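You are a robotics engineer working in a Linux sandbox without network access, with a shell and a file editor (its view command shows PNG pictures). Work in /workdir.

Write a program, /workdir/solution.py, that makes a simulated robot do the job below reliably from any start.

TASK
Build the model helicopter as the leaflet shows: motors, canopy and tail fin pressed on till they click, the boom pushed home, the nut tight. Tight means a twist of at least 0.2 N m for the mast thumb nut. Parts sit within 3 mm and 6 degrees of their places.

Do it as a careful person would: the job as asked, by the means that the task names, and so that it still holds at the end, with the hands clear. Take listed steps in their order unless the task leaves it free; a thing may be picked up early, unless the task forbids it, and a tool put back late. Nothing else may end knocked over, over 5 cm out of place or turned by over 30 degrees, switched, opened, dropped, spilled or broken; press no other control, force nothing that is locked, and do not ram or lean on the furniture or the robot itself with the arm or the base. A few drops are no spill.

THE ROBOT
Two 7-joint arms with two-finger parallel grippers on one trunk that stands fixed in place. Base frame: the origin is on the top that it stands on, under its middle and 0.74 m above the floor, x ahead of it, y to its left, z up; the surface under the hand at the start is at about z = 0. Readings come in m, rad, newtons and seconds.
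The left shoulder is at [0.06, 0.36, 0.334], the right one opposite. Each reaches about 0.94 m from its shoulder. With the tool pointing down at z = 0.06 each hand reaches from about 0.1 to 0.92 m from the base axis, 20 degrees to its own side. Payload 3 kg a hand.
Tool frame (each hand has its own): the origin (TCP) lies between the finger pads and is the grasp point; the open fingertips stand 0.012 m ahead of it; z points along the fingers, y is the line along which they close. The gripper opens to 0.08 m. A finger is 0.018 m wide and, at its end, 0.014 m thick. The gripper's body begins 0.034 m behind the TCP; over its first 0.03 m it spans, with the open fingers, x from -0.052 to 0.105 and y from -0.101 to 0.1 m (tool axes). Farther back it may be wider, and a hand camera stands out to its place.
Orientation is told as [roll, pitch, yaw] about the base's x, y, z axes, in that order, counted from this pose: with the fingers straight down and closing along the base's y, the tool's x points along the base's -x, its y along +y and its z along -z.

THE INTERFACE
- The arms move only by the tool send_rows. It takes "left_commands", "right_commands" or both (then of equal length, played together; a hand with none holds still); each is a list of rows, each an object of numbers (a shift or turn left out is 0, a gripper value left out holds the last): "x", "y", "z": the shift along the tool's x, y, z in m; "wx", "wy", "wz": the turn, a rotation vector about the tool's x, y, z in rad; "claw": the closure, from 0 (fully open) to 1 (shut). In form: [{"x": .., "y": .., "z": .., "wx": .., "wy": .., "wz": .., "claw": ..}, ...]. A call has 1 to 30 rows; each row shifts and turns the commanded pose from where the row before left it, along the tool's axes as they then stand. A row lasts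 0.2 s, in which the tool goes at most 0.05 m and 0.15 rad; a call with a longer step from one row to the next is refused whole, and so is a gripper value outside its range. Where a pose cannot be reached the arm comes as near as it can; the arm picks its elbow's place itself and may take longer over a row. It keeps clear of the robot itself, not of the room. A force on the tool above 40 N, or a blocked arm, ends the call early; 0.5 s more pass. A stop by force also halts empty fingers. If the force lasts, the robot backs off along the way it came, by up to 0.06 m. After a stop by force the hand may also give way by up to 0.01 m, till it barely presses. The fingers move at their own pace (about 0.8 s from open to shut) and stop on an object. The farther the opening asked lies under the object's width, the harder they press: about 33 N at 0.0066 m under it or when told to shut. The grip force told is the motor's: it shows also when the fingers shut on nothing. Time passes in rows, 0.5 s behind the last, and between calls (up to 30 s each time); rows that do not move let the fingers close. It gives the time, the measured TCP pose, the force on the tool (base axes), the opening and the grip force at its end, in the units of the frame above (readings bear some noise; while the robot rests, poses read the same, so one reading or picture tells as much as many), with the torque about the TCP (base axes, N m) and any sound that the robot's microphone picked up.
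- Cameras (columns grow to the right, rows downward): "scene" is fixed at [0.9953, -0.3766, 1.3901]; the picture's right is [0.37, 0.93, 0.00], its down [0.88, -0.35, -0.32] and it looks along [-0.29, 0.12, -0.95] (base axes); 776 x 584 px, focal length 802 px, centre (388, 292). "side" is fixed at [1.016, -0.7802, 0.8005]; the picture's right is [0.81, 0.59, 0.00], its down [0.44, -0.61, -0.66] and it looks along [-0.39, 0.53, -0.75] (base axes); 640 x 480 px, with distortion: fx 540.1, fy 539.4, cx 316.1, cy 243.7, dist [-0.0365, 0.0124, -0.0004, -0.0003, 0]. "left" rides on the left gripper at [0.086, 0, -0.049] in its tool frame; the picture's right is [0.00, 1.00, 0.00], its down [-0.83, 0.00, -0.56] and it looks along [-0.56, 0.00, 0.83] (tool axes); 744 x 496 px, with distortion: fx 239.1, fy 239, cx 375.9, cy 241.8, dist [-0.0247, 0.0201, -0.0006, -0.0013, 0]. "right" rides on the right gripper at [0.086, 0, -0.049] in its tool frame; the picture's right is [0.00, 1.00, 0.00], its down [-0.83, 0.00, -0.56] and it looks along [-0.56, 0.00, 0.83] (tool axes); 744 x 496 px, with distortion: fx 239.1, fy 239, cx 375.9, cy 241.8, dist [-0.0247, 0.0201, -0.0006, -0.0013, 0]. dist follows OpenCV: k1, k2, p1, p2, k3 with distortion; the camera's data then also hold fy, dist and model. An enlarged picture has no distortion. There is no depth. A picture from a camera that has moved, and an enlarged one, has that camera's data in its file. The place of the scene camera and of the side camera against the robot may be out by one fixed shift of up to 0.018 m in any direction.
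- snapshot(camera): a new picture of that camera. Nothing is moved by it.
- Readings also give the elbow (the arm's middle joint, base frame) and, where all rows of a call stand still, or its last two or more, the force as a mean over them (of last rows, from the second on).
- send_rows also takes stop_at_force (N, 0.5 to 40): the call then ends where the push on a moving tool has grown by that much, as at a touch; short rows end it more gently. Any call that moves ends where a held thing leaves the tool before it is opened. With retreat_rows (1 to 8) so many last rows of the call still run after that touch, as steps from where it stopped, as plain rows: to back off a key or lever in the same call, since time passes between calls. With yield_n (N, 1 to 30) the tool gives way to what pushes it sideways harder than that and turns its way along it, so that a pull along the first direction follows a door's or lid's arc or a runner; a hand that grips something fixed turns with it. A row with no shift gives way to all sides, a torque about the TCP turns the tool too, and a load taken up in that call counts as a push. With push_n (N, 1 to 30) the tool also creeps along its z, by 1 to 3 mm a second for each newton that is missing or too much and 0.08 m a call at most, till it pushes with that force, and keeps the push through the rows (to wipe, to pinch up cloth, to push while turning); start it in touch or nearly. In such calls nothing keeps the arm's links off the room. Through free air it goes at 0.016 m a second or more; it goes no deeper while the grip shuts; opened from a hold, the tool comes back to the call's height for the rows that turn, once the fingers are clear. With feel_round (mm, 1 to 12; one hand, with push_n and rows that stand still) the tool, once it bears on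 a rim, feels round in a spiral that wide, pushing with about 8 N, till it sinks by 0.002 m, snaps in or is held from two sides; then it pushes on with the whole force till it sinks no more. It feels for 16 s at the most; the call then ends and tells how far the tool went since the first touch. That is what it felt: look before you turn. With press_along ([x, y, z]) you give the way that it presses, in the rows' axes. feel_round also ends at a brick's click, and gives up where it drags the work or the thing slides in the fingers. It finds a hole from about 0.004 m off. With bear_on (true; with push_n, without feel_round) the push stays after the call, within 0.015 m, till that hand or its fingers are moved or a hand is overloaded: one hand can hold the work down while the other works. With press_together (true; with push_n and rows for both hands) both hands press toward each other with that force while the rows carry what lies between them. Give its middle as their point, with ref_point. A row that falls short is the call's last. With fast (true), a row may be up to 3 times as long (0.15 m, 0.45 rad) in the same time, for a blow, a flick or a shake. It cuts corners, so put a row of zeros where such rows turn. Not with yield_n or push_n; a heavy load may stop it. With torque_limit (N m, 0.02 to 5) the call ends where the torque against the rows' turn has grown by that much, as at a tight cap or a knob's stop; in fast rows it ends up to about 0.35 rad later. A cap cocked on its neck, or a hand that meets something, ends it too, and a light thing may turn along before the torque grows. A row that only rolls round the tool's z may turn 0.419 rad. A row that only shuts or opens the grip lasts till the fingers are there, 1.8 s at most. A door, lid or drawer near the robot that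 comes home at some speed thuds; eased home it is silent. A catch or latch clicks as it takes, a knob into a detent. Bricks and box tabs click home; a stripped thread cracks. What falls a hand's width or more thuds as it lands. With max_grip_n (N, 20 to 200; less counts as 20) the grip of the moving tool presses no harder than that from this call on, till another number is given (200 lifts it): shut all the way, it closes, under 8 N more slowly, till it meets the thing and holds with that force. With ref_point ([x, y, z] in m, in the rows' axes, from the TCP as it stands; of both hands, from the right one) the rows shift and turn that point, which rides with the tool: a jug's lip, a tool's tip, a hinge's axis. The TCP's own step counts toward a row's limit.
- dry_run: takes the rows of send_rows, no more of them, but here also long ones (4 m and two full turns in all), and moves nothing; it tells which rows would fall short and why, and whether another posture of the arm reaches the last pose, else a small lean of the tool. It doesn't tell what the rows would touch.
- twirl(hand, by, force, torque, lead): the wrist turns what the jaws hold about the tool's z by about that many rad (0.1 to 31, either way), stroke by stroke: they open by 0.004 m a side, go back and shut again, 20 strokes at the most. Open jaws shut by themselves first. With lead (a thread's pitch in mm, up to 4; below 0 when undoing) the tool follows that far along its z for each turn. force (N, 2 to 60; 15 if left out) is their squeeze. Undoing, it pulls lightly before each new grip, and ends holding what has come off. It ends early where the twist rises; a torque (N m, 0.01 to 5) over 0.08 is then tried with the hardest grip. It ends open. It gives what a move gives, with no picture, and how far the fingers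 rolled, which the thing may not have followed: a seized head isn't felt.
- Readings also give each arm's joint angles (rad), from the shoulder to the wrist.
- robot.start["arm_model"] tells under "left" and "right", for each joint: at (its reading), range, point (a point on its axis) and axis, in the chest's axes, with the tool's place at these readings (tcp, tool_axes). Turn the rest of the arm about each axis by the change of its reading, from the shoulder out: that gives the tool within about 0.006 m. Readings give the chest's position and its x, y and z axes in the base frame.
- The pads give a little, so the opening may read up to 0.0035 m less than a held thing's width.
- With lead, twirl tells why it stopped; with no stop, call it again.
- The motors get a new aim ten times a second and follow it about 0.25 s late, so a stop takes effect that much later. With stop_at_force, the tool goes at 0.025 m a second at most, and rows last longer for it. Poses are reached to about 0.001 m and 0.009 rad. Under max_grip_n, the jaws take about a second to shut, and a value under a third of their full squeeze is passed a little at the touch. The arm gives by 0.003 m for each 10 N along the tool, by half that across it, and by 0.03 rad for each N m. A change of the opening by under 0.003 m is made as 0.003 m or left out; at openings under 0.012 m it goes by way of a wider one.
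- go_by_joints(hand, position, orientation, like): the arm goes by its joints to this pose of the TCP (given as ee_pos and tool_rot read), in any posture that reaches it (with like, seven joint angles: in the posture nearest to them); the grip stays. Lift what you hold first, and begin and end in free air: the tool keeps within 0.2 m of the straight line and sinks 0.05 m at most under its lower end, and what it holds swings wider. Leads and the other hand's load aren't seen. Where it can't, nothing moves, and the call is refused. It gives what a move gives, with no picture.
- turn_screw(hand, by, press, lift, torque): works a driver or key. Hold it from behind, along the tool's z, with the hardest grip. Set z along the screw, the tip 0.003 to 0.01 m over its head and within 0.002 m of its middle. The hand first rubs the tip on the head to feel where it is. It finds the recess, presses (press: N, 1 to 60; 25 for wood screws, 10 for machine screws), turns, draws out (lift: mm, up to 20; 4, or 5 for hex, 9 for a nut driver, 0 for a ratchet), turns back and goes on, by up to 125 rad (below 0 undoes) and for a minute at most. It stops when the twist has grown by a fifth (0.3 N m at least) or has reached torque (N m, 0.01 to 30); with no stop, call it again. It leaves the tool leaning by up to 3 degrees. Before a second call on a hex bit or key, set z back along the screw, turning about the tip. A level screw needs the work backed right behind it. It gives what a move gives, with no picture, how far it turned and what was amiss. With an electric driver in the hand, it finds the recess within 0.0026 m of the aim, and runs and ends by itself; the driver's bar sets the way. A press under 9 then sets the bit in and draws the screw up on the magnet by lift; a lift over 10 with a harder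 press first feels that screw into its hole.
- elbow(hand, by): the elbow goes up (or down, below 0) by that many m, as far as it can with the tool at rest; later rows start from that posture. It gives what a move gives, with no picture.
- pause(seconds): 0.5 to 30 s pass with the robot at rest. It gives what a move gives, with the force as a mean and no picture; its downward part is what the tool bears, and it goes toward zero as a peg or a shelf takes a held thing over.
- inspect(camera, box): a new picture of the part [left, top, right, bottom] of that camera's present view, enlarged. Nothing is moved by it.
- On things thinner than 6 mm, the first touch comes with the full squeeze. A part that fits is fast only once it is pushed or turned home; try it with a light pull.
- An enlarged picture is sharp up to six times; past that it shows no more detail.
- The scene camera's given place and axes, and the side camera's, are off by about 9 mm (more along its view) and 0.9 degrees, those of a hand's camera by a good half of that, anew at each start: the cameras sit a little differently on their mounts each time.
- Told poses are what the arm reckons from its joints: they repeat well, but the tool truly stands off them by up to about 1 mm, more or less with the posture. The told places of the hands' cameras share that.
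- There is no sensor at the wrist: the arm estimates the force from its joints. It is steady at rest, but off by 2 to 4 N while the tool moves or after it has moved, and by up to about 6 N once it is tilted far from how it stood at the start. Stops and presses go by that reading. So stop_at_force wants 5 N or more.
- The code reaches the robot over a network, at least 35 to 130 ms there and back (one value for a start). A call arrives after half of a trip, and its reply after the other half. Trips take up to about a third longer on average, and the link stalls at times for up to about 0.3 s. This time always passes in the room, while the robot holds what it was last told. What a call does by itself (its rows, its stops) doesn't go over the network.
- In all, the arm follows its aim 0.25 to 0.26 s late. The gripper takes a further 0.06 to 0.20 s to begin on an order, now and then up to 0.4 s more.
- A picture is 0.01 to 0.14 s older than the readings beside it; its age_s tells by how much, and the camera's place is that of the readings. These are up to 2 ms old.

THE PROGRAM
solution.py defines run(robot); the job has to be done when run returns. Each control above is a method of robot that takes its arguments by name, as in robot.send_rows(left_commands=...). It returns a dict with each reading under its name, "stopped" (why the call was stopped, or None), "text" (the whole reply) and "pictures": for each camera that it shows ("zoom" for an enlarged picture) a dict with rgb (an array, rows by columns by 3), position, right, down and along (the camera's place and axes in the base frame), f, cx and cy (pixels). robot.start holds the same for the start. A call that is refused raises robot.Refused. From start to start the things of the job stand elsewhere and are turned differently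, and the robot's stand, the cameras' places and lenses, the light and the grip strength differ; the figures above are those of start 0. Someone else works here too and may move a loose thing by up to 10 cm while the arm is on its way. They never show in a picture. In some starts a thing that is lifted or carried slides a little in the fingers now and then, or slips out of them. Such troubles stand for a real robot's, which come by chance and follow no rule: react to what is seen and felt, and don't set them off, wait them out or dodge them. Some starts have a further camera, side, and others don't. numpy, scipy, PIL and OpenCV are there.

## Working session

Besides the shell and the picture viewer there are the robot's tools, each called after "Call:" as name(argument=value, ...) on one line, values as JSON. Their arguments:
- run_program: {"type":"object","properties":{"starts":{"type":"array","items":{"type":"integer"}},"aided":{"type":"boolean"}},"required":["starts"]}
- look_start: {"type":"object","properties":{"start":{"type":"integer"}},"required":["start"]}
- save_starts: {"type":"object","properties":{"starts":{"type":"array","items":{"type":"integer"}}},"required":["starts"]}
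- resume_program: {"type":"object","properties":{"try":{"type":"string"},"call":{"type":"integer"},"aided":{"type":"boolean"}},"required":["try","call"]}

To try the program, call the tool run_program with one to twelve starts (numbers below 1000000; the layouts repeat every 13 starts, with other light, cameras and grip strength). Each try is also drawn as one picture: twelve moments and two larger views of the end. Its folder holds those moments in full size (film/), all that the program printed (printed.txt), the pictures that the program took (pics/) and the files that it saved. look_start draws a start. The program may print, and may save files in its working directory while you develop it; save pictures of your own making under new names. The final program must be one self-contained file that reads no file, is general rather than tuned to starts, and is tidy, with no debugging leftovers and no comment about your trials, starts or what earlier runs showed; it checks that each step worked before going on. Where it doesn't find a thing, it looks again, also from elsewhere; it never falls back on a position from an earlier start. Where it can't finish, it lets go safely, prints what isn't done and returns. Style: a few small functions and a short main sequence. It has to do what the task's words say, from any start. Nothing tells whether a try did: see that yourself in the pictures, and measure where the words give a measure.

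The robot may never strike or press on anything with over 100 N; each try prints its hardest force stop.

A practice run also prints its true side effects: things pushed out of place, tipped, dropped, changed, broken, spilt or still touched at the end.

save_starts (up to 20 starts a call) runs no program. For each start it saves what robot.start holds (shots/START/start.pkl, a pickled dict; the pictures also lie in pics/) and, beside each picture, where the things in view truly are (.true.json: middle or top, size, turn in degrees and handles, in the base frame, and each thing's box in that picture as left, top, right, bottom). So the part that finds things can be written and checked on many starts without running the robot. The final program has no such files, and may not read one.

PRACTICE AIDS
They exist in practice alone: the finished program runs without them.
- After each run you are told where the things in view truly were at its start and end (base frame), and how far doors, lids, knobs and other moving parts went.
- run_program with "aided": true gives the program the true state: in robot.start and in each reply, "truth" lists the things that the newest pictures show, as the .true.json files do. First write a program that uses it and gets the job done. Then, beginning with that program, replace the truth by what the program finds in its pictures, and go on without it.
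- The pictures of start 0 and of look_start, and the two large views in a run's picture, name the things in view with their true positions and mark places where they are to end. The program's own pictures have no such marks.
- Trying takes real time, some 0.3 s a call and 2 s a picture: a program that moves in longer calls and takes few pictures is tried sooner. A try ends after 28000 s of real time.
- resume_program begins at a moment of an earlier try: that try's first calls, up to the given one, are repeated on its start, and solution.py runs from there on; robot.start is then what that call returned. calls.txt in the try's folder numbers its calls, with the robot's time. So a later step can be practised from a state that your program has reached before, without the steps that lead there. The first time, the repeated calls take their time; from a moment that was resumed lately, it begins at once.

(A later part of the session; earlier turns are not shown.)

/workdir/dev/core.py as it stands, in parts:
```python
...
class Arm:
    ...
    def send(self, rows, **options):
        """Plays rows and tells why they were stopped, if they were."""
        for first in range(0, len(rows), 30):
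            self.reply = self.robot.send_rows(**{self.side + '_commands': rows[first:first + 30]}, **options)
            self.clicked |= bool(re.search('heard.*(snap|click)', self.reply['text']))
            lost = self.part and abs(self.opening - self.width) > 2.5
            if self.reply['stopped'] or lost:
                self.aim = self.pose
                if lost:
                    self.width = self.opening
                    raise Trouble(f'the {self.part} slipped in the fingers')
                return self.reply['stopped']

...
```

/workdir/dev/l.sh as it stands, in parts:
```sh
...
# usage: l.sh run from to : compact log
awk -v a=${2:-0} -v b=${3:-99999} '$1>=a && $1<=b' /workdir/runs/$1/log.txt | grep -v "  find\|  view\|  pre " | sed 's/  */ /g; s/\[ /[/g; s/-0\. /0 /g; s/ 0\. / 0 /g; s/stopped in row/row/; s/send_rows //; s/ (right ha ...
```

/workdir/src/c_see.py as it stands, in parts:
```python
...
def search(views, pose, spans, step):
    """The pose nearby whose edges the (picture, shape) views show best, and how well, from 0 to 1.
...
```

Call:
run_program(starts=[200,201,202,203,204,205,206,207,208,209], aided=true)

```text
start 200: the program ran to its end; ended at 1078 s after 729 calls; force stops 0; side effects: none; picture: runs/027_start200/film.png
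truly, at the start (base frame, m): helicopter chassis middle [0.565, -0.208, 0.104], turned 91.0 degrees; flight battery middle [0.487, -0.363, 0.019], turned 95.0 degrees; white main gear middle [0.504, 0.205, 0.016], turned 91.0 degrees; grey main gear middle [0.607, 0.206, 0.016], turned 91.0 degrees; swash plate middle [0.704, -0.155, 0.016], turned 91.0 degrees; mast sleeve middle [0.703, -0.095, 0.022], turned 91.0 degrees; black rotor middle [0.599, -0.554, 0.017], turned -179.0 degrees; yellow rotor middle [0.599, -0.494, 0.017], turned -179.0 degrees; balance bar middle [0.578, -0.439, 0.016], turned 91.0 degrees; tail boom middle [0.705, 0.13, 0.03], turned 91.0 degrees; red motor middle [0.706, -0.275, 0.026], turned 91.0 degrees; blue motor middle [0.705, -0.22, 0.033], turned 91.0 degrees; helicopter canopy middle [0.697, -0.363, 0.031], turned 91.0 degrees; mast thumb nut middle [0.703, -0.04, 0.019], turned 91.0 degrees; tail fin middle [0.626, 0.115, 0.03], turned 91.0 degrees; helicopter leaflet middle [0.267, -0.278, 0.133], turned 87.0 degrees
truly, at the end (base frame, m): helicopter chassis middle [0.556, -0.213, 0.104], turned 91.0 degrees; flight battery middle [0.557, -0.278, 0.051], turned 91.0 degrees; white main gear middle [0.556, -0.202, 0.078], turned 92.0 degrees; grey main gear middle [0.556, -0.202, 0.092], turned 137.0 degrees; swash plate middle [0.556, -0.201, 0.105], turned 92.0 degrees; mast sleeve middle [0.556, -0.202, 0.141], turned 98.0 degrees; black rotor middle [0.556, -0.202, 0.12], turned -90.0 degrees; yellow rotor middle [0.556, -0.202, 0.162], turned -89.0 degrees; balance bar middle [0.556, -0.202, 0.177], turned 91.0 degrees; tail boom middle [0.556, -0.05, 0.053], turned 90.0 degrees; red motor middle [0.557, -0.238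, 0.059], turned 137.0 degrees; blue motor middle [0.556, -0.166, 0.065], turned -133.0 degrees; helicopter canopy middle [0.557, -0.295, 0.063], turned 90.0 degrees; mast thumb nut middle [0.556, -0.202, 0.196], turned 131.0 degrees; tail fin middle [0.557, 0.041, 0.074], turned 87.0 degrees; helicopter leaflet middle [0.267, -0.278, 0.133], turned 87.0 degrees
  26   18s TROUBLE the canopy is not to be seen
 563  726s TROUBLE the nut slipped in the fingers
 729 1078s END real 4465 s cpu 127 s mem 525

start 201: the program ran to its end; ended at 1066 s after 712 calls; force stops 0; side effects: none; picture: runs/027_start201/film.png
truly, at the start (base frame, m): helicopter chassis middle [0.51, -0.261, 0.104], turned 90.0 degrees; flight battery middle [0.43, -0.415, 0.019], turned 94.0 degrees; white main gear middle [0.455, 0.152, 0.016], turned 90.0 degrees; grey main gear middle [0.558, 0.152, 0.016], turned 90.0 degrees; swash plate middle [0.65, -0.21, 0.016], turned 90.0 degrees; mast sleeve middle [0.65, -0.15, 0.022], turned 90.0 degrees; black rotor middle [0.54, -0.608, 0.017], turned -180.0 degrees; yellow rotor middle [0.54, -0.548, 0.017], turned -180.0 degrees; balance bar middle [0.52, -0.492, 0.016], turned 90.0 degrees; tail boom middle [0.655, 0.075, 0.03], turned 90.0 degrees; red motor middle [0.65, -0.33, 0.026], turned 90.0 degrees; blue motor middle [0.65, -0.275, 0.033], turned 90.0 degrees; helicopter canopy middle [0.64, -0.418, 0.031], turned 90.0 degrees; mast thumb nut middle [0.65, -0.095, 0.019], turned 90.0 degrees; tail fin middle [0.575, 0.061, 0.03], turned 90.0 degrees; helicopter leaflet middle [0.261, -0.275, 0.133], turned 89.0 degrees
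truly, at the end (base frame, m): helicopter chassis middle [0.507, -0.268, 0.104], turned 91.0 degrees; flight battery middle [0.508, -0.333, 0.051], turned 91.0 degrees; white main gear middle [0.507, -0.256, 0.078], turned 50.0 degrees; grey main gear middle [0.507, -0.256, 0.092], turned 136.0 degrees; swash plate middle [0.507, -0.256, 0.105], turned 91.0 degrees; mast sleeve middle [0.507, -0.256, 0.141], turned 91.0 degrees; black rotor middle [0.507, -0.256, 0.12], turned -89.0 degrees; yellow rotor middle [0.507, -0.256, 0.162], turned -84.0 degrees; balance bar middle [0.507, -0.256, 0.177], turned 91.0 degrees; tail boom middle [0.506, -0.106, 0.053], turned 90.0 degrees; red motor middle [0.507, -0.293, 0.059], turned 47.0 degrees; blue motor middle [0.506, -0.221, 0.065], turned -137.0 degrees; helicopter canopy middle [0.508, -0.35, 0.063], turned 91.0 degrees; mast thumb nut middle [0.507, -0.257, 0.197], turned 120.0 degrees; tail fin middle [0.507, -0.015, 0.074], turned 91.0 degrees; helicopter leaflet middle [0.261, -0.275, 0.133], turned 89.0 degrees
 208  264s TROUBLE the white gear is not where it was
 712 1066s END real 4617 s cpu 110 s mem 309

start 202: the program ran to its end; ended at 1032 s after 694 calls; force stops 0; side effects: none; picture: runs/027_start202/film.png
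truly, at the start (base frame, m): helicopter chassis middle [0.508, -0.273, 0.104], turned 90.0 degrees; flight battery middle [0.428, -0.427, 0.019], turned 94.0 degrees; white main gear middle [0.451, 0.14, 0.016], turned 90.0 degrees; grey main gear middle [0.554, 0.14, 0.016], turned 90.0 degrees; swash plate middle [0.648, -0.221, 0.016], turned 90.0 degrees; mast sleeve middle [0.647, -0.161, 0.022], turned 90.0 degrees; black rotor middle [0.539, -0.62, 0.017], turned -180.0 degrees; yellow rotor middle [0.539, -0.56, 0.017], turned -180.0 degrees; balance bar middle [0.519, -0.504, 0.016], turned 90.0 degrees; tail boom middle [0.652, 0.064, 0.03], turned 90.0 degrees; red motor middle [0.648, -0.341, 0.026], turned 90.0 degrees; blue motor middle [0.648, -0.286, 0.033], turned 90.0 degrees; helicopter canopy middle [0.638, -0.429, 0.031], turned 90.0 degrees; mast thumb nut middle [0.647, -0.106, 0.019], turned 90.0 degrees; tail fin middle [0.572, 0.05, 0.03], turned 90.0 degrees; helicopter project board middle [0.538, -0.232, 0.011], turned 90.0 degrees
truly, at the end (base frame, m): helicopter chassis middle [0.498, -0.274, 0.104], turned 89.0 degrees; flight battery middle [0.497, -0.341, 0.051], turned 89.0 degrees; white main gear middle [0.498, -0.263, 0.078], turned 90.0 degrees; grey main gear middle [0.498, -0.263, 0.092], turned 134.0 degrees; swash plate middle [0.498, -0.263, 0.105], turned 92.0 degrees; mast sleeve middle [0.498, -0.263, 0.141], turned 88.0 degrees; black rotor middle [0.498, -0.263, 0.12], turned -91.0 degrees; yellow rotor middle [0.498, -0.263, 0.162], turned -91.0 degrees; balance bar middle [0.498, -0.263, 0.177], turned 89.0 degrees; tail boom middle [0.503, -0.11, 0.053], turned 88.0 degrees; red motor middle [0.497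, -0.299, 0.059], turned 93.0 degrees; blue motor middle [0.499, -0.227, 0.065], turned -138.0 degrees; helicopter canopy middle [0.496, -0.356, 0.063], turned 89.0 degrees; mast thumb nut middle [0.498, -0.263, 0.196], turned 97.0 degrees; tail fin middle [0.507, -0.019, 0.073], turned 87.0 degrees
  29   52s TROUBLE the red motor is not where it was
 694 1032s END real 4476 s cpu 112 s mem 300

start 203: the program ran to its end; ended at 1182 s after 753 calls; force stops 0; side effects: none; picture: runs/027_start203/film.png
truly, at the start (base frame, m): helicopter chassis middle [0.575, -0.032, 0.104], turned 90.0 degrees; flight battery middle [0.495, -0.186, 0.019], turned 94.0 degrees; white main gear middle [0.521, 0.381, 0.016], turned 90.0 degrees; grey main gear middle [0.624, 0.381, 0.016], turned 90.0 degrees; swash plate middle [0.715, 0.019, 0.016], turned 90.0 degrees; mast sleeve middle [0.715, 0.079, 0.022], turned 90.0 degrees; black rotor middle [0.605, -0.379, 0.017], turned 180.0 degrees; yellow rotor middle [0.605, -0.319, 0.017], turned 180.0 degrees; balance bar middle [0.585, -0.263, 0.016], turned 90.0 degrees; tail boom middle [0.721, 0.304, 0.03], turned 90.0 degrees; red motor middle [0.715, -0.101, 0.026], turned 90.0 degrees; blue motor middle [0.715, -0.046, 0.033], turned 90.0 degrees; helicopter canopy middle [0.705, -0.189, 0.031], turned 90.0 degrees; mast thumb nut middle [0.716, 0.134, 0.019], turned 90.0 degrees; tail fin middle [0.641, 0.29, 0.03], turned 90.0 degrees; helicopter project board middle [0.605, 0.009, 0.011], turned 90.0 degrees
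truly, at the end (base frame, m): helicopter chassis middle [0.573, -0.038, 0.104], turned 91.0 degrees; flight battery middle [0.574, -0.104, 0.051], turned 91.0 degrees; white main gear middle [0.572, -0.027, 0.078], turned 91.0 degrees; grey main gear middle [0.572, -0.027, 0.092], turned 46.0 degrees; swash plate middle [0.572, -0.027, 0.105], turned 91.0 degrees; mast sleeve middle [0.572, -0.027, 0.141], turned 43.0 degrees; black rotor middle [0.572, -0.027, 0.12], turned -89.0 degrees; yellow rotor middle [0.572, -0.027, 0.162], turned -89.0 degrees; balance bar middle [0.572, -0.027, 0.177], turned 90.0 degrees; tail boom middle [0.572, 0.124, 0.053], turned 90.0 degrees; red motor middle [0.573, -0.063, 0.059], turned 135.0 degrees; blue motor middle [0.572, 0.009, 0.065], turned -132.0 degrees; helicopter canopy middle [0.573, -0.12, 0.063], turned 91.0 degrees; mast thumb nut middle [0.572, -0.027, 0.196], turned 94.0 degrees; tail fin middle [0.573, 0.216, 0.074], turned 91.0 degrees; cologne carton middle [0.59, -0.695, 0.012], turned 176.0 degrees
 753 1182s END real 4814 s cpu 110 s mem 261

start 204: the program ran to its end; ended at 1005 s after 688 calls; force stops 0; side effects: none; picture: runs/027_start204/film.png
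truly, at the start (base frame, m): helicopter chassis middle [0.516, -0.257, 0.104], turned 89.0 degrees; flight battery middle [0.434, -0.41, 0.019], turned 93.0 degrees; white main gear middle [0.465, 0.157, 0.016], turned 89.0 degrees; grey main gear middle [0.568, 0.156, 0.016], turned 89.0 degrees; swash plate middle [0.656, -0.207, 0.016], turned 89.0 degrees; mast sleeve middle [0.657, -0.147, 0.022], turned 89.0 degrees; black rotor middle [0.542, -0.604, 0.017], turned 179.0 degrees; yellow rotor middle [0.542, -0.544, 0.017], turned 179.0 degrees; balance bar middle [0.523, -0.488, 0.016], turned 89.0 degrees; tail boom middle [0.664, 0.077, 0.03], turned 89.0 degrees; red motor middle [0.655, -0.327, 0.026], turned 89.0 degrees; blue motor middle [0.655, -0.272, 0.033], turned 89.0 degrees; helicopter canopy middle [0.644, -0.415, 0.031], turned 89.0 degrees; mast thumb nut middle [0.658, -0.092, 0.019], turned 89.0 degrees; tail fin middle [0.584, 0.064, 0.03], turned 89.0 degrees; helicopter project board middle [0.546, -0.216, 0.011], turned 89.0 degrees
truly, at the end (base frame, m): helicopter chassis middle [0.507, -0.259, 0.104], turned 90.0 degrees; flight battery middle [0.507, -0.325, 0.051], turned 90.0 degrees; white main gear middle [0.507, -0.248, 0.078], turned 89.0 degrees; grey main gear middle [0.507, -0.248, 0.092], turned 134.0 degrees; swash plate middle [0.507, -0.248, 0.105], turned 91.0 degrees; mast sleeve middle [0.507, -0.248, 0.141], turned 89.0 degrees; black rotor middle [0.507, -0.248, 0.12], turned -89.0 degrees; yellow rotor middle [0.507, -0.248, 0.162], turned -91.0 degrees; balance bar middle [0.507, -0.248, 0.177], turned 89.0 degrees; tail boom middle [0.509, -0.097, 0.053], turned 89.0 degrees; red motor middle [0.507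, -0.284, 0.059], turned 44.0 degrees; blue motor middle [0.508, -0.212, 0.065], turned -135.0 degrees; helicopter canopy middle [0.507, -0.341, 0.063], turned 89.0 degrees; mast thumb nut middle [0.507, -0.248, 0.197], turned 118.0 degrees; tail fin middle [0.511, -0.006, 0.074], turned 86.0 degrees; helicopter leaflet middle [0.238, -0.28, 0.133], turned 85.0 degrees
 688 1005s END real 4592 s cpu 108 s mem 266

start 205: the program ran to its end; ended at 1048 s after 690 calls; force stops 0; side effects: none; picture: runs/027_start205/film.png
truly, at the start (base frame, m): helicopter chassis middle [0.51, -0.261, 0.104], turned 90.0 degrees; flight battery middle [0.43, -0.415, 0.019], turned 94.0 degrees; white main gear middle [0.455, 0.152, 0.016], turned 90.0 degrees; grey main gear middle [0.558, 0.152, 0.016], turned 90.0 degrees; swash plate middle [0.65, -0.21, 0.016], turned 90.0 degrees; mast sleeve middle [0.65, -0.15, 0.022], turned 90.0 degrees; black rotor middle [0.54, -0.608, 0.017], turned -180.0 degrees; yellow rotor middle [0.54, -0.548, 0.017], turned -180.0 degrees; balance bar middle [0.52, -0.492, 0.016], turned 90.0 degrees; tail boom middle [0.655, 0.075, 0.03], turned 90.0 degrees; red motor middle [0.65, -0.33, 0.026], turned 90.0 degrees; blue motor middle [0.65, -0.275, 0.033], turned 90.0 degrees; helicopter canopy middle [0.64, -0.418, 0.031], turned 90.0 degrees; mast thumb nut middle [0.65, -0.095, 0.019], turned 90.0 degrees; tail fin middle [0.575, 0.061, 0.03], turned 90.0 degrees; helicopter leaflet middle [0.239, -0.271, 0.133], turned 96.0 degrees
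truly, at the end (base frame, m): helicopter chassis middle [0.501, -0.265, 0.104], turned 90.0 degrees; flight battery middle [0.501, -0.331, 0.051], turned 90.0 degrees; white main gear middle [0.502, -0.254, 0.078], turned 90.0 degrees; grey main gear middle [0.502, -0.254, 0.092], turned 135.0 degrees; swash plate middle [0.502, -0.254, 0.105], turned 90.0 degrees; mast sleeve middle [0.502, -0.254, 0.141], turned 89.0 degrees; black rotor middle [0.501, -0.254, 0.12], turned -91.0 degrees; yellow rotor middle [0.502, -0.254, 0.162], turned -91.0 degrees; balance bar middle [0.502, -0.254, 0.177], turned 89.0 degrees; tail boom middle [0.504, -0.101, 0.053], turned 89.0 degrees; red motor middle [0.501, -0.29, 0.059], turned 45.0 degrees; blue motor middle [0.501, -0.218, 0.065], turned -136.0 degrees; helicopter canopy middle [0.501, -0.347, 0.063], turned 89.0 degrees; mast thumb nut middle [0.501, -0.254, 0.196], turned 93.0 degrees; tail fin middle [0.506, -0.009, 0.073], turned 87.0 degrees
 690 1048s END real 4900 s cpu 104 s mem 266

start 206: the program ran to its end; ended at 1151 s after 738 calls; force stops 0; side effects: none; picture: runs/027_start206/film.png
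truly, at the start (base frame, m): helicopter chassis middle [0.526, -0.276, 0.104], turned 90.0 degrees; flight battery middle [0.445, -0.429, 0.019], turned 94.0 degrees; white main gear middle [0.474, 0.138, 0.016], turned 90.0 degrees; grey main gear middle [0.577, 0.137, 0.016], turned 90.0 degrees; swash plate middle [0.666, -0.226, 0.016], turned 90.0 degrees; mast sleeve middle [0.667, -0.166, 0.022], turned 90.0 degrees; black rotor middle [0.553, -0.623, 0.017], turned 180.0 degrees; yellow rotor middle [0.554, -0.563, 0.017], turned 180.0 degrees; balance bar middle [0.534, -0.507, 0.016], turned 90.0 degrees; tail boom middle [0.674, 0.059, 0.03], turned 90.0 degrees; red motor middle [0.665, -0.346, 0.026], turned 90.0 degrees; blue motor middle [0.666, -0.291, 0.033], turned 90.0 degrees; helicopter canopy middle [0.655, -0.434, 0.031], turned 90.0 degrees; mast thumb nut middle [0.667, -0.111, 0.019], turned 90.0 degrees; tail fin middle [0.593, 0.046, 0.03], turned 90.0 degrees; helicopter project board middle [0.556, -0.235, 0.011], turned 90.0 degrees
truly, at the end (base frame, m): helicopter chassis middle [0.514, -0.283, 0.104], turned 89.0 degrees; flight battery middle [0.513, -0.349, 0.051], turned 89.0 degrees; white main gear middle [0.514, -0.272, 0.078], turned 85.0 degrees; grey main gear middle [0.514, -0.272, 0.092], turned 133.0 degrees; swash plate middle [0.514, -0.272, 0.105], turned 90.0 degrees; mast sleeve middle [0.514, -0.272, 0.141], turned 87.0 degrees; black rotor middle [0.514, -0.272, 0.12], turned -91.0 degrees; yellow rotor middle [0.514, -0.272, 0.162], turned -91.0 degrees; balance bar middle [0.514, -0.272, 0.177], turned -91.0 degrees; tail boom middle [0.519, -0.12, 0.053], turned 88.0 degrees; red motor middle [0.513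, -0.308, 0.059], turned 44.0 degrees; blue motor middle [0.515, -0.236, 0.065], turned -137.0 degrees; helicopter canopy middle [0.512, -0.365, 0.063], turned 88.0 degrees; mast thumb nut middle [0.514, -0.272, 0.196], turned 89.0 degrees; tail fin middle [0.523, -0.028, 0.073], turned 87.0 degrees; helicopter leaflet middle [0.228, -0.293, 0.133], turned 92.0 degrees
 133  185s TROUBLE the battery slipped in the fingers
 174  237s TROUBLE the battery slipped in the fingers
 738 1151s END real 4767 s cpu 134 s mem 511

start 207: the program ran to its end; ended at 1102 s after 698 calls; force stops 0; side effects: none; picture: runs/027_start207/film.png
truly, at the start (base frame, m): helicopter chassis middle [0.513, -0.267, 0.104], turned 90.0 degrees; flight battery middle [0.434, -0.422, 0.019], turned 94.0 degrees; white main gear middle [0.454, 0.145, 0.016], turned 90.0 degrees; grey main gear middle [0.557, 0.146, 0.016], turned 90.0 degrees; swash plate middle [0.653, -0.215, 0.016], turned 90.0 degrees; mast sleeve middle [0.652, -0.155, 0.022], turned 90.0 degrees; black rotor middle [0.546, -0.614, 0.017], turned -180.0 degrees; yellow rotor middle [0.546, -0.554, 0.017], turned -180.0 degrees; balance bar middle [0.525, -0.498, 0.016], turned 90.0 degrees; tail boom middle [0.655, 0.07, 0.03], turned 90.0 degrees; red motor middle [0.654, -0.335, 0.026], turned 90.0 degrees; blue motor middle [0.653, -0.28, 0.033], turned 90.0 degrees; helicopter canopy middle [0.644, -0.423, 0.031], turned 90.0 degrees; mast thumb nut middle [0.652, -0.1, 0.019], turned 90.0 degrees; tail fin middle [0.575, 0.055, 0.03], turned 90.0 degrees; helicopter leaflet middle [0.246, -0.292, 0.133], turned 86.0 degrees
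truly, at the end (base frame, m): helicopter chassis middle [0.509, -0.268, 0.104], turned 89.0 degrees; flight battery middle [0.508, -0.334, 0.051], turned 91.0 degrees; white main gear middle [0.509, -0.256, 0.078], turned 93.0 degrees; grey main gear middle [0.509, -0.256, 0.092], turned 135.0 degrees; swash plate middle [0.509, -0.256, 0.105], turned 90.0 degrees; mast sleeve middle [0.509, -0.256, 0.141], turned 88.0 degrees; black rotor middle [0.509, -0.256, 0.12], turned -90.0 degrees; yellow rotor middle [0.509, -0.256, 0.162], turned -91.0 degrees; balance bar middle [0.509, -0.256, 0.177], turned 90.0 degrees; tail boom middle [0.512, -0.105, 0.053], turned 88.0 degrees; red motor middle [0.509, -0.293, 0.059], turned 47.0 degrees; blue motor middle [0.509, -0.221, 0.065], turned -135.0 degrees; helicopter canopy middle [0.508, -0.35, 0.063], turned 89.0 degrees; mast thumb nut middle [0.509, -0.257, 0.196], turned 96.0 degrees; tail fin middle [0.514, -0.013, 0.074], turned 91.0 degrees; helicopter leaflet middle [0.246, -0.292, 0.133], turned 86.0 degrees
 698 1102s END real 4886 s cpu 105 s mem 266

start 208: the program ran to its end; ended at 1055 s after 718 calls; force stops 0; side effects: none; picture: runs/027_start208/film.png
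truly, at the start (base frame, m): helicopter chassis middle [0.502, -0.273, 0.104], turned 90.0 degrees; flight battery middle [0.422, -0.427, 0.019], turned 94.0 degrees; white main gear middle [0.447, 0.14, 0.016], turned 90.0 degrees; grey main gear middle [0.55, 0.14, 0.016], turned 90.0 degrees; swash plate middle [0.642, -0.222, 0.016], turned 90.0 degrees; mast sleeve middle [0.642, -0.162, 0.022], turned 90.0 degrees; black rotor middle [0.532, -0.62, 0.017], turned -180.0 degrees; yellow rotor middle [0.532, -0.56, 0.017], turned -180.0 degrees; balance bar middle [0.512, -0.504, 0.016], turned 90.0 degrees; tail boom middle [0.647, 0.063, 0.03], turned 90.0 degrees; red motor middle [0.642, -0.342, 0.026], turned 90.0 degrees; blue motor middle [0.642, -0.287, 0.033], turned 90.0 degrees; helicopter canopy middle [0.632, -0.43, 0.031], turned 90.0 degrees; mast thumb nut middle [0.642, -0.107, 0.019], turned 90.0 degrees; tail fin middle [0.567, 0.049, 0.03], turned 90.0 degrees; helicopter leaflet middle [0.237, -0.28, 0.133], turned 92.0 degrees
truly, at the end (base frame, m): helicopter chassis middle [0.494, -0.277, 0.104], turned 91.0 degrees; flight battery middle [0.496, -0.343, 0.051], turned 92.0 degrees; white main gear middle [0.494, -0.266, 0.078], turned 92.0 degrees; grey main gear middle [0.494, -0.266, 0.092], turned 135.0 degrees; swash plate middle [0.494, -0.266, 0.105], turned 90.0 degrees; mast sleeve middle [0.494, -0.266, 0.141], turned 92.0 degrees; black rotor middle [0.494, -0.266, 0.12], turned -88.0 degrees; yellow rotor middle [0.494, -0.267, 0.162], turned -88.0 degrees; balance bar middle [0.494, -0.267, 0.177], turned 92.0 degrees; tail boom middle [0.492, -0.115, 0.053], turned 90.0 degrees; red motor middle [0.495, -0.302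, 0.059], turned 48.0 degrees; blue motor middle [0.493, -0.23, 0.065], turned -134.0 degrees; helicopter canopy middle [0.496, -0.359, 0.063], turned 92.0 degrees; mast thumb nut middle [0.494, -0.266, 0.196], turned 102.0 degrees; tail fin middle [0.491, -0.024, 0.074], turned 94.0 degrees; helicopter leaflet middle [0.237, -0.28, 0.133], turned 92.0 degrees
 131  171s TROUBLE the battery slipped in the fingers
 718 1055s END real 4538 s cpu 116 s mem 510

start 209: the program ran to its end; ended at 1037 s after 665 calls; force stops 0; side effects: none; picture: runs/027_start209/film.png
truly, at the start (base frame, m): helicopter chassis middle [0.517, -0.26, 0.104], turned 91.0 degrees; flight battery middle [0.439, -0.415, 0.019], turned 95.0 degrees; white main gear middle [0.456, 0.152, 0.016], turned 91.0 degrees; grey main gear middle [0.559, 0.154, 0.016], turned 91.0 degrees; swash plate middle [0.656, -0.207, 0.016], turned 91.0 degrees; mast sleeve middle [0.655, -0.147, 0.022], turned 91.0 degrees; black rotor middle [0.552, -0.607, 0.017], turned -179.0 degrees; yellow rotor middle [0.551, -0.547, 0.017], turned -179.0 degrees; balance bar middle [0.53, -0.491, 0.016], turned 91.0 degrees; tail boom middle [0.657, 0.078, 0.03], turned 91.0 degrees; red motor middle [0.658, -0.327, 0.026], turned 91.0 degrees; blue motor middle [0.657, -0.272, 0.033], turned 91.0 degrees; helicopter canopy middle [0.649, -0.415, 0.031], turned 91.0 degrees; mast thumb nut middle [0.654, -0.092, 0.019], turned 91.0 degrees; tail fin middle [0.577, 0.063, 0.03], turned 91.0 degrees; helicopter project board middle [0.546, -0.219, 0.011], turned 91.0 degrees
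truly, at the end (base frame, m): helicopter chassis middle [0.508, -0.261, 0.104], turned 90.0 degrees; flight battery middle [0.509, -0.327, 0.051], turned 90.0 degrees; white main gear middle [0.508, -0.25, 0.078], turned 91.0 degrees; grey main gear middle [0.508, -0.25, 0.092], turned 134.0 degrees; swash plate middle [0.508, -0.25, 0.105], turned 90.0 degrees; mast sleeve middle [0.508, -0.25, 0.141], turned 91.0 degrees; black rotor middle [0.508, -0.25, 0.12], turned -89.0 degrees; yellow rotor middle [0.508, -0.25, 0.162], turned -89.0 degrees; balance bar middle [0.508, -0.25, 0.177], turned 91.0 degrees; tail boom middle [0.509, -0.099, 0.053], turned 89.0 degrees; red motor middle [0.508, -0.286, 0.059], turned 47.0 degrees; blue motor middle [0.508, -0.214, 0.065], turned -134.0 degrees; helicopter canopy middle [0.508, -0.343, 0.063], turned 90.0 degrees; mast thumb nut middle [0.508, -0.25, 0.197], turned 118.0 degrees; tail fin middle [0.51, -0.008, 0.074], turned 89.0 degrees; helicopter leaflet middle [0.237, -0.276, 0.133], turned 89.0 degrees
 665 1037s END real 4542 s cpu 105 s mem 261
```

```bash
cd /workdir; for s in 200 201 202 203 204 205 206 207 208 209; do echo "-- $s"; grep -h "UNDO\|twirl\|  twist\|torque_limit" runs/027_start$s/log.txt | sed 's/  */ /g; s/send_rows//; s/F \[[^]]*\]//; s/the torque grew by the amount asked//; s/stopped: the twist at the wrist rose to the torque asked for/ROSE/; s/(right hand)//; s/open [0-9.]*//' | cut -c1-130; done
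```

```text
-- 200
 628 863s twirl right {} [ 557.9 -200.6 203. ]   ['fingers rolled: 12.566']
 631 913s twirl right {} [ 556.9 -200.7 201.1]   ['fingers rolled: 12.566']
 637 973s twirl right {} [ 556.7 -200.7 199.1]   ['fingers rolled: 11.746', 'ROSE']
 643 980s  right {'torque_limit': 0.28} [ 557.6 -200.6 199.9]   ['stopped in row 3 : ']
 645 982s twist True ([0.557, -0.201, 0.196], 132.0, 0, [0.186, 0.206])
 647 985s  right {'torque_limit': 0.28} [ 557.5 -200.7 199.8]   ['stopped in row 4 : ']
 649 987s twist True ([0.556, -0.201, 0.196], 132.0, 0, [0.186, 0.206])
 651 993s  right {'torque_limit': 0.28} [ 557.3 -201. 199.9]   []
 653 996s twist False ([0.556, -0.2, 0.196], 129.0, 0, [0.186, 0.206])
 716 1060s UNDO [-0.23, -0.26, -0.25, -0.21, -0.27, -0.22, -0.17, -0.17, -0.11, -0.02] grip 32.4
-- 201
 617 853s twirl right {} [ 507.2 -256.2 204.3]   ['fingers rolled: 12.566']
 619 903s twirl right {} [ 507.1 -256.1 202.1]   ['fingers rolled: 12.566']
 621 953s twirl right {} [ 508.3 -256.2 199.2]   ['fingers rolled: 12.566']
 623 965s twirl right {} [ 507.3 -256.5 200. ]   ['fingers rolled: 0.035', 'ROSE']
 626 969s  right {'torque_limit': 0.28} [ 507.2 -256.4 200. ]   ['stopped in row 5 : ']
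 628 971s twist True ([0.507, -0.257, 0.196], 101.0, 0, [0.186, 0.206])
 630 974s  right {'torque_limit': 0.28} [ 507.1 -256.5 200. ]   ['stopped in row 5 : ']
 632 976s twist True ([0.507, -0.257, 0.196], 101.0, 0, [0.186, 0.206])
 634 980s  right {'torque_limit': 0.28} [ 507.2 -256.5 200. ]   ['stopped in row 6 : ']
 636 982s twist True ([0.506, -0.257, 0.196], 100.0, 0, [0.186, 0.206])
 699 1048s UNDO [-0.32, -0.15, -0.21, -0.16, -0.16, -0.09, -0.1, -0.07, -0.1, -0.07] grip 39.0
-- 202
 593 810s twirl right {} [ 503.9 -262. 203.5]   ['fingers rolled: 12.566']
 596 863s twirl right {} [ 503.3 -262.3 201.8]   ['fingers rolled: 12.566']
 599 916s twirl right {} [ 501.9 -261.9 198.8]   ['fingers rolled: 12.566']
 605 932s twirl right {} [ 505.4 -262.1 200. ]   ['fingers rolled: 0.035', 'ROSE']
 608 936s  right {'torque_limit': 0.28} [ 505.4 -262.5 199.8]   ['stopped in row 5 : ']
 610 938s twist True ([0.5, -0.262, 0.196], 97.0, 0, [0.186, 0.206])
 612 942s  right {'torque_limit': 0.28} [ 505.3 -263. 199.9]   ['stopped in row 9 : ']
 614 944s twist True ([0.498, -0.261, 0.196], 95.0, 0, [0.186, 0.206])
 616 948s  right {'torque_limit': 0.28} [ 504.8 -262.3 199.7]   ['stopped in row 8 : ']
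 618 950s twist True ([0.498, -0.26, 0.196], 95.0, 0, [0.186, 0.206])
 681 1014s UNDO [-0.14, -0.42, -0.16, -0.19, -0.15, -0.22, -0.23, -0.05, -0.11, -0.17] grip 35.9
-- 203
 655 950s twirl right {} [571.4 -26.5 203.6]   ['fingers rolled: 12.566']
 657 1001s twirl right {} [572.4 -26.9 200.7]   ['fingers rolled: 12.566']
 659 1066s twirl right {} [571.9 -27.2 199.8]   ['fingers rolled: 11.851', 'ROSE']
 666 1077s  right {'torque_limit': 0.28} [572.5 -27.3 200. ]   ['stopped in row 8 : ']
 668 1079s twist True ([0.572, -0.027, 0.196], 91.0, 0, [0.186, 0.206])
 670 1083s  right {'torque_limit': 0.28} [573.1 -27.3 200. ]   ['stopped in row 7 : ']
 672 1085s twist True ([0.572, -0.027, 0.196], 92.0, 0, [0.186, 0.206])
 674 1090s  right {'torque_limit': 0.28} [573. -27.4 199.9]   ['stopped in row 8 : ']
 676 1092s twist True ([0.571, -0.027, 0.196], 91.0, 0, [0.186, 0.206])
 739 1160s UNDO [-0.2, -0.36, -0.22, -0.19, -0.02, 0.03, 0.06, 0.04, -0.17, -0.27] grip 43.8
-- 204
 591 794s twirl right {} [ 511. -247.5 204.1]   ['fingers rolled: 12.566']
 593 844s twirl right {} [ 509.9 -247.5 200.8]   ['fingers rolled: 12.566']
 596 896s twirl right {} [ 509.8 -247.5 200. ]   ['fingers rolled: 12.566']
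 599 910s twirl right {} [ 510.8 -247.9 200.2]   ['fingers rolled: 0.035', 'ROSE']
 602 913s  right {'torque_limit': 0.28} [ 510.6 -247.9 201.2]   ['stopped in row 4 : ']
 604 915s twist True ([0.508, -0.248, 0.196], 98.0, 0, [0.186, 0.206])
 606 917s  right {'torque_limit': 0.28} [ 511. -248.2 200.5]   ['stopped in row 4 : ']
 608 919s twist True ([0.508, -0.248, 0.196], 99.0, 0, [0.186, 0.206])
 610 921s  right {'torque_limit': 0.28} [ 510.6 -247.6 201.2]   ['stopped in row 3 : ']
 612 923s twist True ([0.507, -0.247, 0.196], 98.0, 0, [0.186, 0.206])
 675 986s UNDO [-0.29, -0.11, -0.17, -0.16, -0.27, -0.12, 0.08, -0.05, -0.09, 0.01] grip 42.2
-- 205
 590 826s twirl right {} [ 505.9 -252.4 203.4]   ['fingers rolled: 12.566']
 592 875s twirl right {} [ 505.9 -252.1 201. ]   ['fingers rolled: 12.566']
 598 928s twirl right {} [ 506.3 -251.8 198.7]   ['fingers rolled: 12.566']
 601 943s twirl right {} [ 506.3 -254.1 199.8]   ['fingers rolled: 0.524', 'ROSE']
 604 950s  right {'torque_limit': 0.28} [ 506.1 -253. 199.8]   ['stopped in row 9 : ']
 606 952s twist True ([0.502, -0.252, 0.196], 91.0, 0, [0.186, 0.206])
 608 956s  right {'torque_limit': 0.28} [ 506.6 -252.9 199.8]   ['stopped in row 7 : ']
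 610 958s twist True ([0.502, -0.252, 0.196], 92.0, 0, [0.186, 0.206])
 612 961s  right {'torque_limit': 0.28} [ 506.5 -252.5 199.8]   ['stopped in row 7 : ']
 614 963s twist True ([0.502, -0.251, 0.196], 91.0, 0, [0.186, 0.206])
 677 1029s UNDO [-0.31, -0.27, -0.23, -0.23, -0.26, -0.15, -0.28, -0.21, -0.23, -0.47] grip 44.4
-- 206
 639 924s twirl right {} [ 521. -270.7 204.3]   ['fingers rolled: 12.566']
 641 974s twirl right {} [ 519.5 -269.7 201.8]   ['fingers rolled: 12.566']
 647 1027s twirl right {} [ 518.7 -269.6 200.1]   ['fingers rolled: 12.566']
 649 1040s twirl right {} [ 520.1 -270.9 200.5]   ['fingers rolled: 0.035', 'ROSE']
 652 1046s  right {'torque_limit': 0.28} [ 520. -272.2 200.3]   ['stopped in row 12 : ']
 654 1048s twist True ([0.516, -0.271, 0.196], 87.0, 0, [0.186, 0.206])
 656 1052s  right {'torque_limit': 0.28} [ 520.4 -271.7 200.2]   ['stopped in row 10 : ']
 658 1055s twist True ([0.515, -0.27, 0.196], 87.0, 0, [0.186, 0.206])
 660 1061s  right {'torque_limit': 0.28} [ 519.7 -271.6 200.8]   []
 662 1064s twist False ([0.515, -0.27, 0.196], 87.0, 0, [0.186, 0.206])
 725 1132s UNDO [-0.19, -0.15, -0.08, 0.04, -0.02, -0.09, -0.11, -0.22, -0.25, -0.33] grip 37.4
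-- 207
 600 873s twirl right {} [ 513. -255.1 203.8]   ['fingers rolled: 12.566']
 603 927s twirl right {} [ 510.4 -255.2 201.1]   ['fingers rolled: 12.566']
 607 982s twirl right {} [ 511. -255.4 199.1]   ['fingers rolled: 12.566']
 609 995s twirl right {} [ 513.9 -255.2 200.4]   ['fingers rolled: 0.035', 'ROSE']
 612 998s  right {'torque_limit': 0.28} [ 513.6 -255.4 200.4]   ['stopped in row 3 : ']
 614 1000s twist True ([0.51, -0.256, 0.196], 102.0, 0, [0.186, 0.206])
 616 1005s  right {'torque_limit': 0.28} [ 514.5 -256.2 200.2]   ['stopped in row 8 : ']
 618 1008s twist True ([0.509, -0.255, 0.196], 94.0, 0, [0.186, 0.206])
 620 1012s  right {'torque_limit': 0.28} [ 513.8 -255.2 200.9]   ['stopped in row 7 : ']
 622 1014s twist True ([0.508, -0.255, 0.196], 94.0, 0, [0.186, 0.206])
 685 1083s UNDO [-0.28, -0.27, -0.26, -0.19, -0.17, -0.15, -0.14, -0.09, -0.19, -0.28] grip 35.3
-- 208
 621 846s twirl right {} [ 494.9 -266. 202.8]   ['fingers rolled: 12.566']
 623 896s twirl right {} [ 495.2 -266. 201.7]   ['fingers rolled: 12.566']
 626 946s twirl right {} [ 494.1 -266.2 198.2]   ['fingers rolled: 12.566']
 629 959s twirl right {} [ 493.4 -266.3 200.1]   ['fingers rolled: 0.035', 'ROSE']
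 632 962s  right {'torque_limit': 0.28} [ 493.6 -266.3 200. ]   ['stopped in row 5 : ']
 634 964s twist True ([0.494, -0.266, 0.196], 100.0, 0, [0.186, 0.206])
 636 967s  right {'torque_limit': 0.28} [ 493.6 -266.2 199.9]   ['stopped in row 4 : ']
 638 969s twist True ([0.493, -0.266, 0.196], 100.0, 0, [0.186, 0.206])
 640 971s  right {'torque_limit': 0.28} [ 493.8 -266.2 199.9]   ['stopped in row 4 : ']
 642 973s twist True ([0.493, -0.266, 0.196], 100.0, 0, [0.186, 0.206])
 705 1036s UNDO [-0.17, -0.22, -0.17, -0.11, -0.12, -0.06, -0.05, -0.09, 0.04, -0.06] grip 29.4
-- 209
 567 821s twirl right {} [ 510.5 -249.8 204.3]   ['fingers rolled: 12.566']
 569 871s twirl right {} [ 510.6 -250.3 201.9]   ['fingers rolled: 12.566']
 574 924s twirl right {} [ 509.4 -249.8 200.2]   ['fingers rolled: 12.566']
 576 936s twirl right {} [ 510.6 -250.2 200.2]   ['fingers rolled: 0.035', 'ROSE']
 579 941s  right {'torque_limit': 0.28} [ 510.5 -250.1 200.4]   ['stopped in row 4 : ']
 581 942s twist True ([0.509, -0.25, 0.196], 99.0, 0, [0.186, 0.206])
 583 945s  right {'torque_limit': 0.28} [ 510.8 -250.4 200.3]   ['stopped in row 4 : ']
 585 947s twist True ([0.508, -0.25, 0.196], 99.0, 0, [0.186, 0.206])
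 587 950s  right {'torque_limit': 0.28} [ 509.9 -249.8 199.7]   ['stopped in row 4 : ']
 589 952s twist True ([0.507, -0.25, 0.196], 98.0, 0, [0.186, 0.206])
 652 1019s UNDO [-0.29, -0.34, -0.21, -0.2, -0.23, -0.19, -0.19, -0.19, -0.16, -0.1] grip 40.5
```

```bash
cd /workdir; cat > dev/t1.py <<'E'
import sys,re,glob,ast,numpy as np
for run in sorted(glob.glob('/workdir/runs/%s_*'%sys.argv[1])):
    step=None; out=[]
    for l in open(run+'/log.txt'):
        m=re.search(r'===== (.*) real',l)
        if m: step=m.group(1)
        if '  TRUTH' in l and 'SOUGHT' not in l and step in('boom','fin'):
            a,b=[ast.literal_eval(x) for x in re.findall(r'\(\[.*?\]\)',l)]
            d=(np.array(a[0])-b[0])*1000
            out.append('%s d(%.0f %.0f) yaw %.0f/%.0f'%(step,d[0],d[1],a[1],b[1]))
        m=re.search(r'fit \d+ (seen_in_place:<genexpr>|load:insert) (boom|fin) sh (\S+) d \[(.*?)\]',l)
        if m: v=m.group(4).split(); out.append('[%s %s x%.1f w%.1f]'%(m.group(1)[:4],m.group(2),float(v[0]),float(v[5])))
        m=re.search(r'fit \d+ part:(glance|approach) fin sh (\S+) d \[(.*?)\]',l)
        if m: v=m.group(3).split(); out.append('[%s w%.1f]'%(m.group(1)[:4],float(v[5])))
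    print(run[-3:],' '.join(out))
E
python3 dev/t1.py 026;python3 dev/t1.py 027
```

```text
103 [load boom x0.2 w0.1] [seen boom x0.5 w0.9] boom d(-1 161) yaw 91/90 [glan w2.6] [appr w-4.1] [glan w1.4] [appr w-0.7] [load fin x1.7 w0.3] [seen fin x-0.1 w-0.6] fin d(0 253) yaw 88/89
104 [load boom x0.4 w0.0] [seen boom x0.6 w1.0] boom d(0 162) yaw 90/89 [glan w1.0] [appr w-3.5] [load fin x0.5 w0.1] [seen fin x0.2 w1.1] fin d(0 254) yaw 91/89
105 [load boom x0.9 w0.2] [seen boom x0.5 w1.0] boom d(-1 161) yaw 91/90 [glan w-90.7] [glan w20.7] [appr w-3.4] [glan w2.4] [appr w-5.2] [glan w1.9] [appr w-3.5] [glan w1.8] [appr w-4.0] [glan w2.0] [appr w-4.2] [glan w2.2] [appr w-4.1] [glan w1.4] [appr w-4.1]
t14 [load boom x-0.2 w0.1] [seen boom x0.2 w0.5] boom d(-4 161) yaw 92/91 [glan w3.3] [appr w-3.8] [load fin x0.2 w0.1] [seen fin x0.0 w-0.0] fin d(-6 253) yaw 90/91
t15 [load boom x0.2 w-0.1] [seen boom x0.3 w0.9] boom d(-2 161) yaw 91/90 [glan w-1.9] [appr w-3.3] [load fin x0.0 w-0.6] [seen fin x0.1 w-1.1] fin d(-2 252) yaw 89/90
t16 [load boom x-0.4 w0.3] [seen boom x0.4 w0.9] boom d(0 161) yaw 91/90 [glan w0.5] [appr w-2.8] [load fin x1.0 w0.7] [seen fin x0.1 w-1.1] fin d(0 253) yaw 87/89
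t18 [load boom x-0.2 w-0.0] [seen boom x1.0 w1.1] boom d(0 162) yaw 91/90 [glan w0.6] [appr w-3.8] [load fin x0.2 w0.2] [seen fin x0.0 w1.3] fin d(-3 254) yaw 92/90
t21 [load boom x-0.7 w0.0] [seen boom x0.7 w0.8] boom d(3 161) yaw 90/89 [glan w4.3] [appr w-3.6] [load fin x-0.1 w-4.6] [seen fin x0.1 w4.7] fin d(3 254) yaw 93/89
200 [load boom x-0.5 w0.5] [seen boom x-0.3 w0.7] boom d(-3 161) yaw 91/90 [glan w1.8] [appr w-3.1] [load fin x-0.0 w0.6] [seen fin x0.1 w0.1] fin d(-3 252) yaw 88/90
201 [load boom x-0.2 w0.0] [seen boom x0.7 w0.6] boom d(0 161) yaw 90/90 [glan w1.2] [appr w-3.0] [load fin x0.5 w-1.6] [seen fin x0.2 w3.5] fin d(0 253) yaw 92/90
202 [load boom x-0.1 w0.2] [seen boom x0.6 w0.9] boom d(2 161) yaw 90/89 [glan w1.5] [appr w-2.5] [load fin x0.0 w-0.5] [seen fin x0.1 w-0.3] fin d(2 253) yaw 89/89
203 [load boom x0.9 w-0.1] [seen boom x0.2 w0.2] boom d(1 162) yaw 90/89 [glan w3.4] [appr w-3.3] [load fin x1.5 w-0.6] [seen fin x-0.0 w2.3] fin d(1 252) yaw 91/89
204 [load boom x-0.3 w0.9] [seen boom x0.4 w0.9] boom d(1 161) yaw 90/89 [glan w3.5] [appr w-3.4] [load fin x-0.2 w2.4] [seen fin x0.3 w-1.5] fin d(1 253) yaw 87/89
205 [load boom x0.5 w0.1] [seen boom x0.6 w0.9] boom d(1 161) yaw 90/89 [glan w0.8] [appr w-2.6] [load fin x-0.1 w1.8] [seen fin x0.1 w0.8] fin d(2 253) yaw 88/89
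206 [load boom x-0.1 w-0.6] [seen boom x0.6 w0.4] boom d(1 161) yaw 90/89 [glan w-2.5] [appr w-2.4] [load fin x-1.2 w17.9] [seen fin x0.0 w0.5] fin d(2 253) yaw 90/89
207 [load boom x0.1 w-0.1] [seen boom x0.5 w0.6] boom d(-2 161) yaw 91/90 [glan w-1.7] [appr w-2.5] [load fin x0.2 w-1.2] [seen fin x0.1 w4.2] fin d(-1 253) yaw 93/90
208 [load boom x0.3 w-0.0] [seen boom x-0.1 w0.4] boom d(-2 161) yaw 91/91 [glan w10.1] [appr w-2.4] [load fin x-0.1 w12.6] [seen fin x0.1 w4.4] fin d(-4 253) yaw 95/90
209 [load boom x-0.3 w0.4] [seen boom x0.4 w1.0] boom d(0 161) yaw 91/90 [glan w-0.2] [appr w-2.2] [load fin x0.9 w-0.2] [seen fin x0.1 w0.2] fin d(0 253) yaw 90/89
```

```bash
cd /workdir; python3 - <<'E'
import json,glob
import cv2
im=cv2.imread('/workdir/start0/pics/000_scene.png'); print(im.shape)
import os
print([f for f in os.listdir('/workdir/pics')][:20])
E
ls runs/003*/ runs/002*/ 2>/dev/null | head -40; ls runs/00[2-4]*/pics | head -40
```

```text
(584, 776, 3)
[]
runs/002_start3/:
calls.txt
film
film.png
pics
printed.txt
solution.py

runs/003_start3/:
D.pkl
calls.txt
film
film.png
pics
printed.txt
solution.py
runs/002_start3/pics:
000_left.json
000_left.png
000_right.json
000_right.png
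000_scene.json
000_scene.png
000_side.json
000_side.png
003_scene.json
003_scene.png
004_zoom.json
004_zoom.png
005_zoom.json
005_zoom.png
006_zoom.json
006_zoom.png
007_zoom.json
007_zoom.png
008_zoom.json
008_zoom.png
009_side.json
009_side.png

runs/003_start3/pics:
000_left.json
000_left.png
000_right.json
000_right.png
000_scene.json
000_scene.png
000_side.json
000_side.png
002_scene.json
002_scene.png
003_zoom.json
003_zoom.png
004_zoom.json
004_zoom.png
007_zoom.json
```

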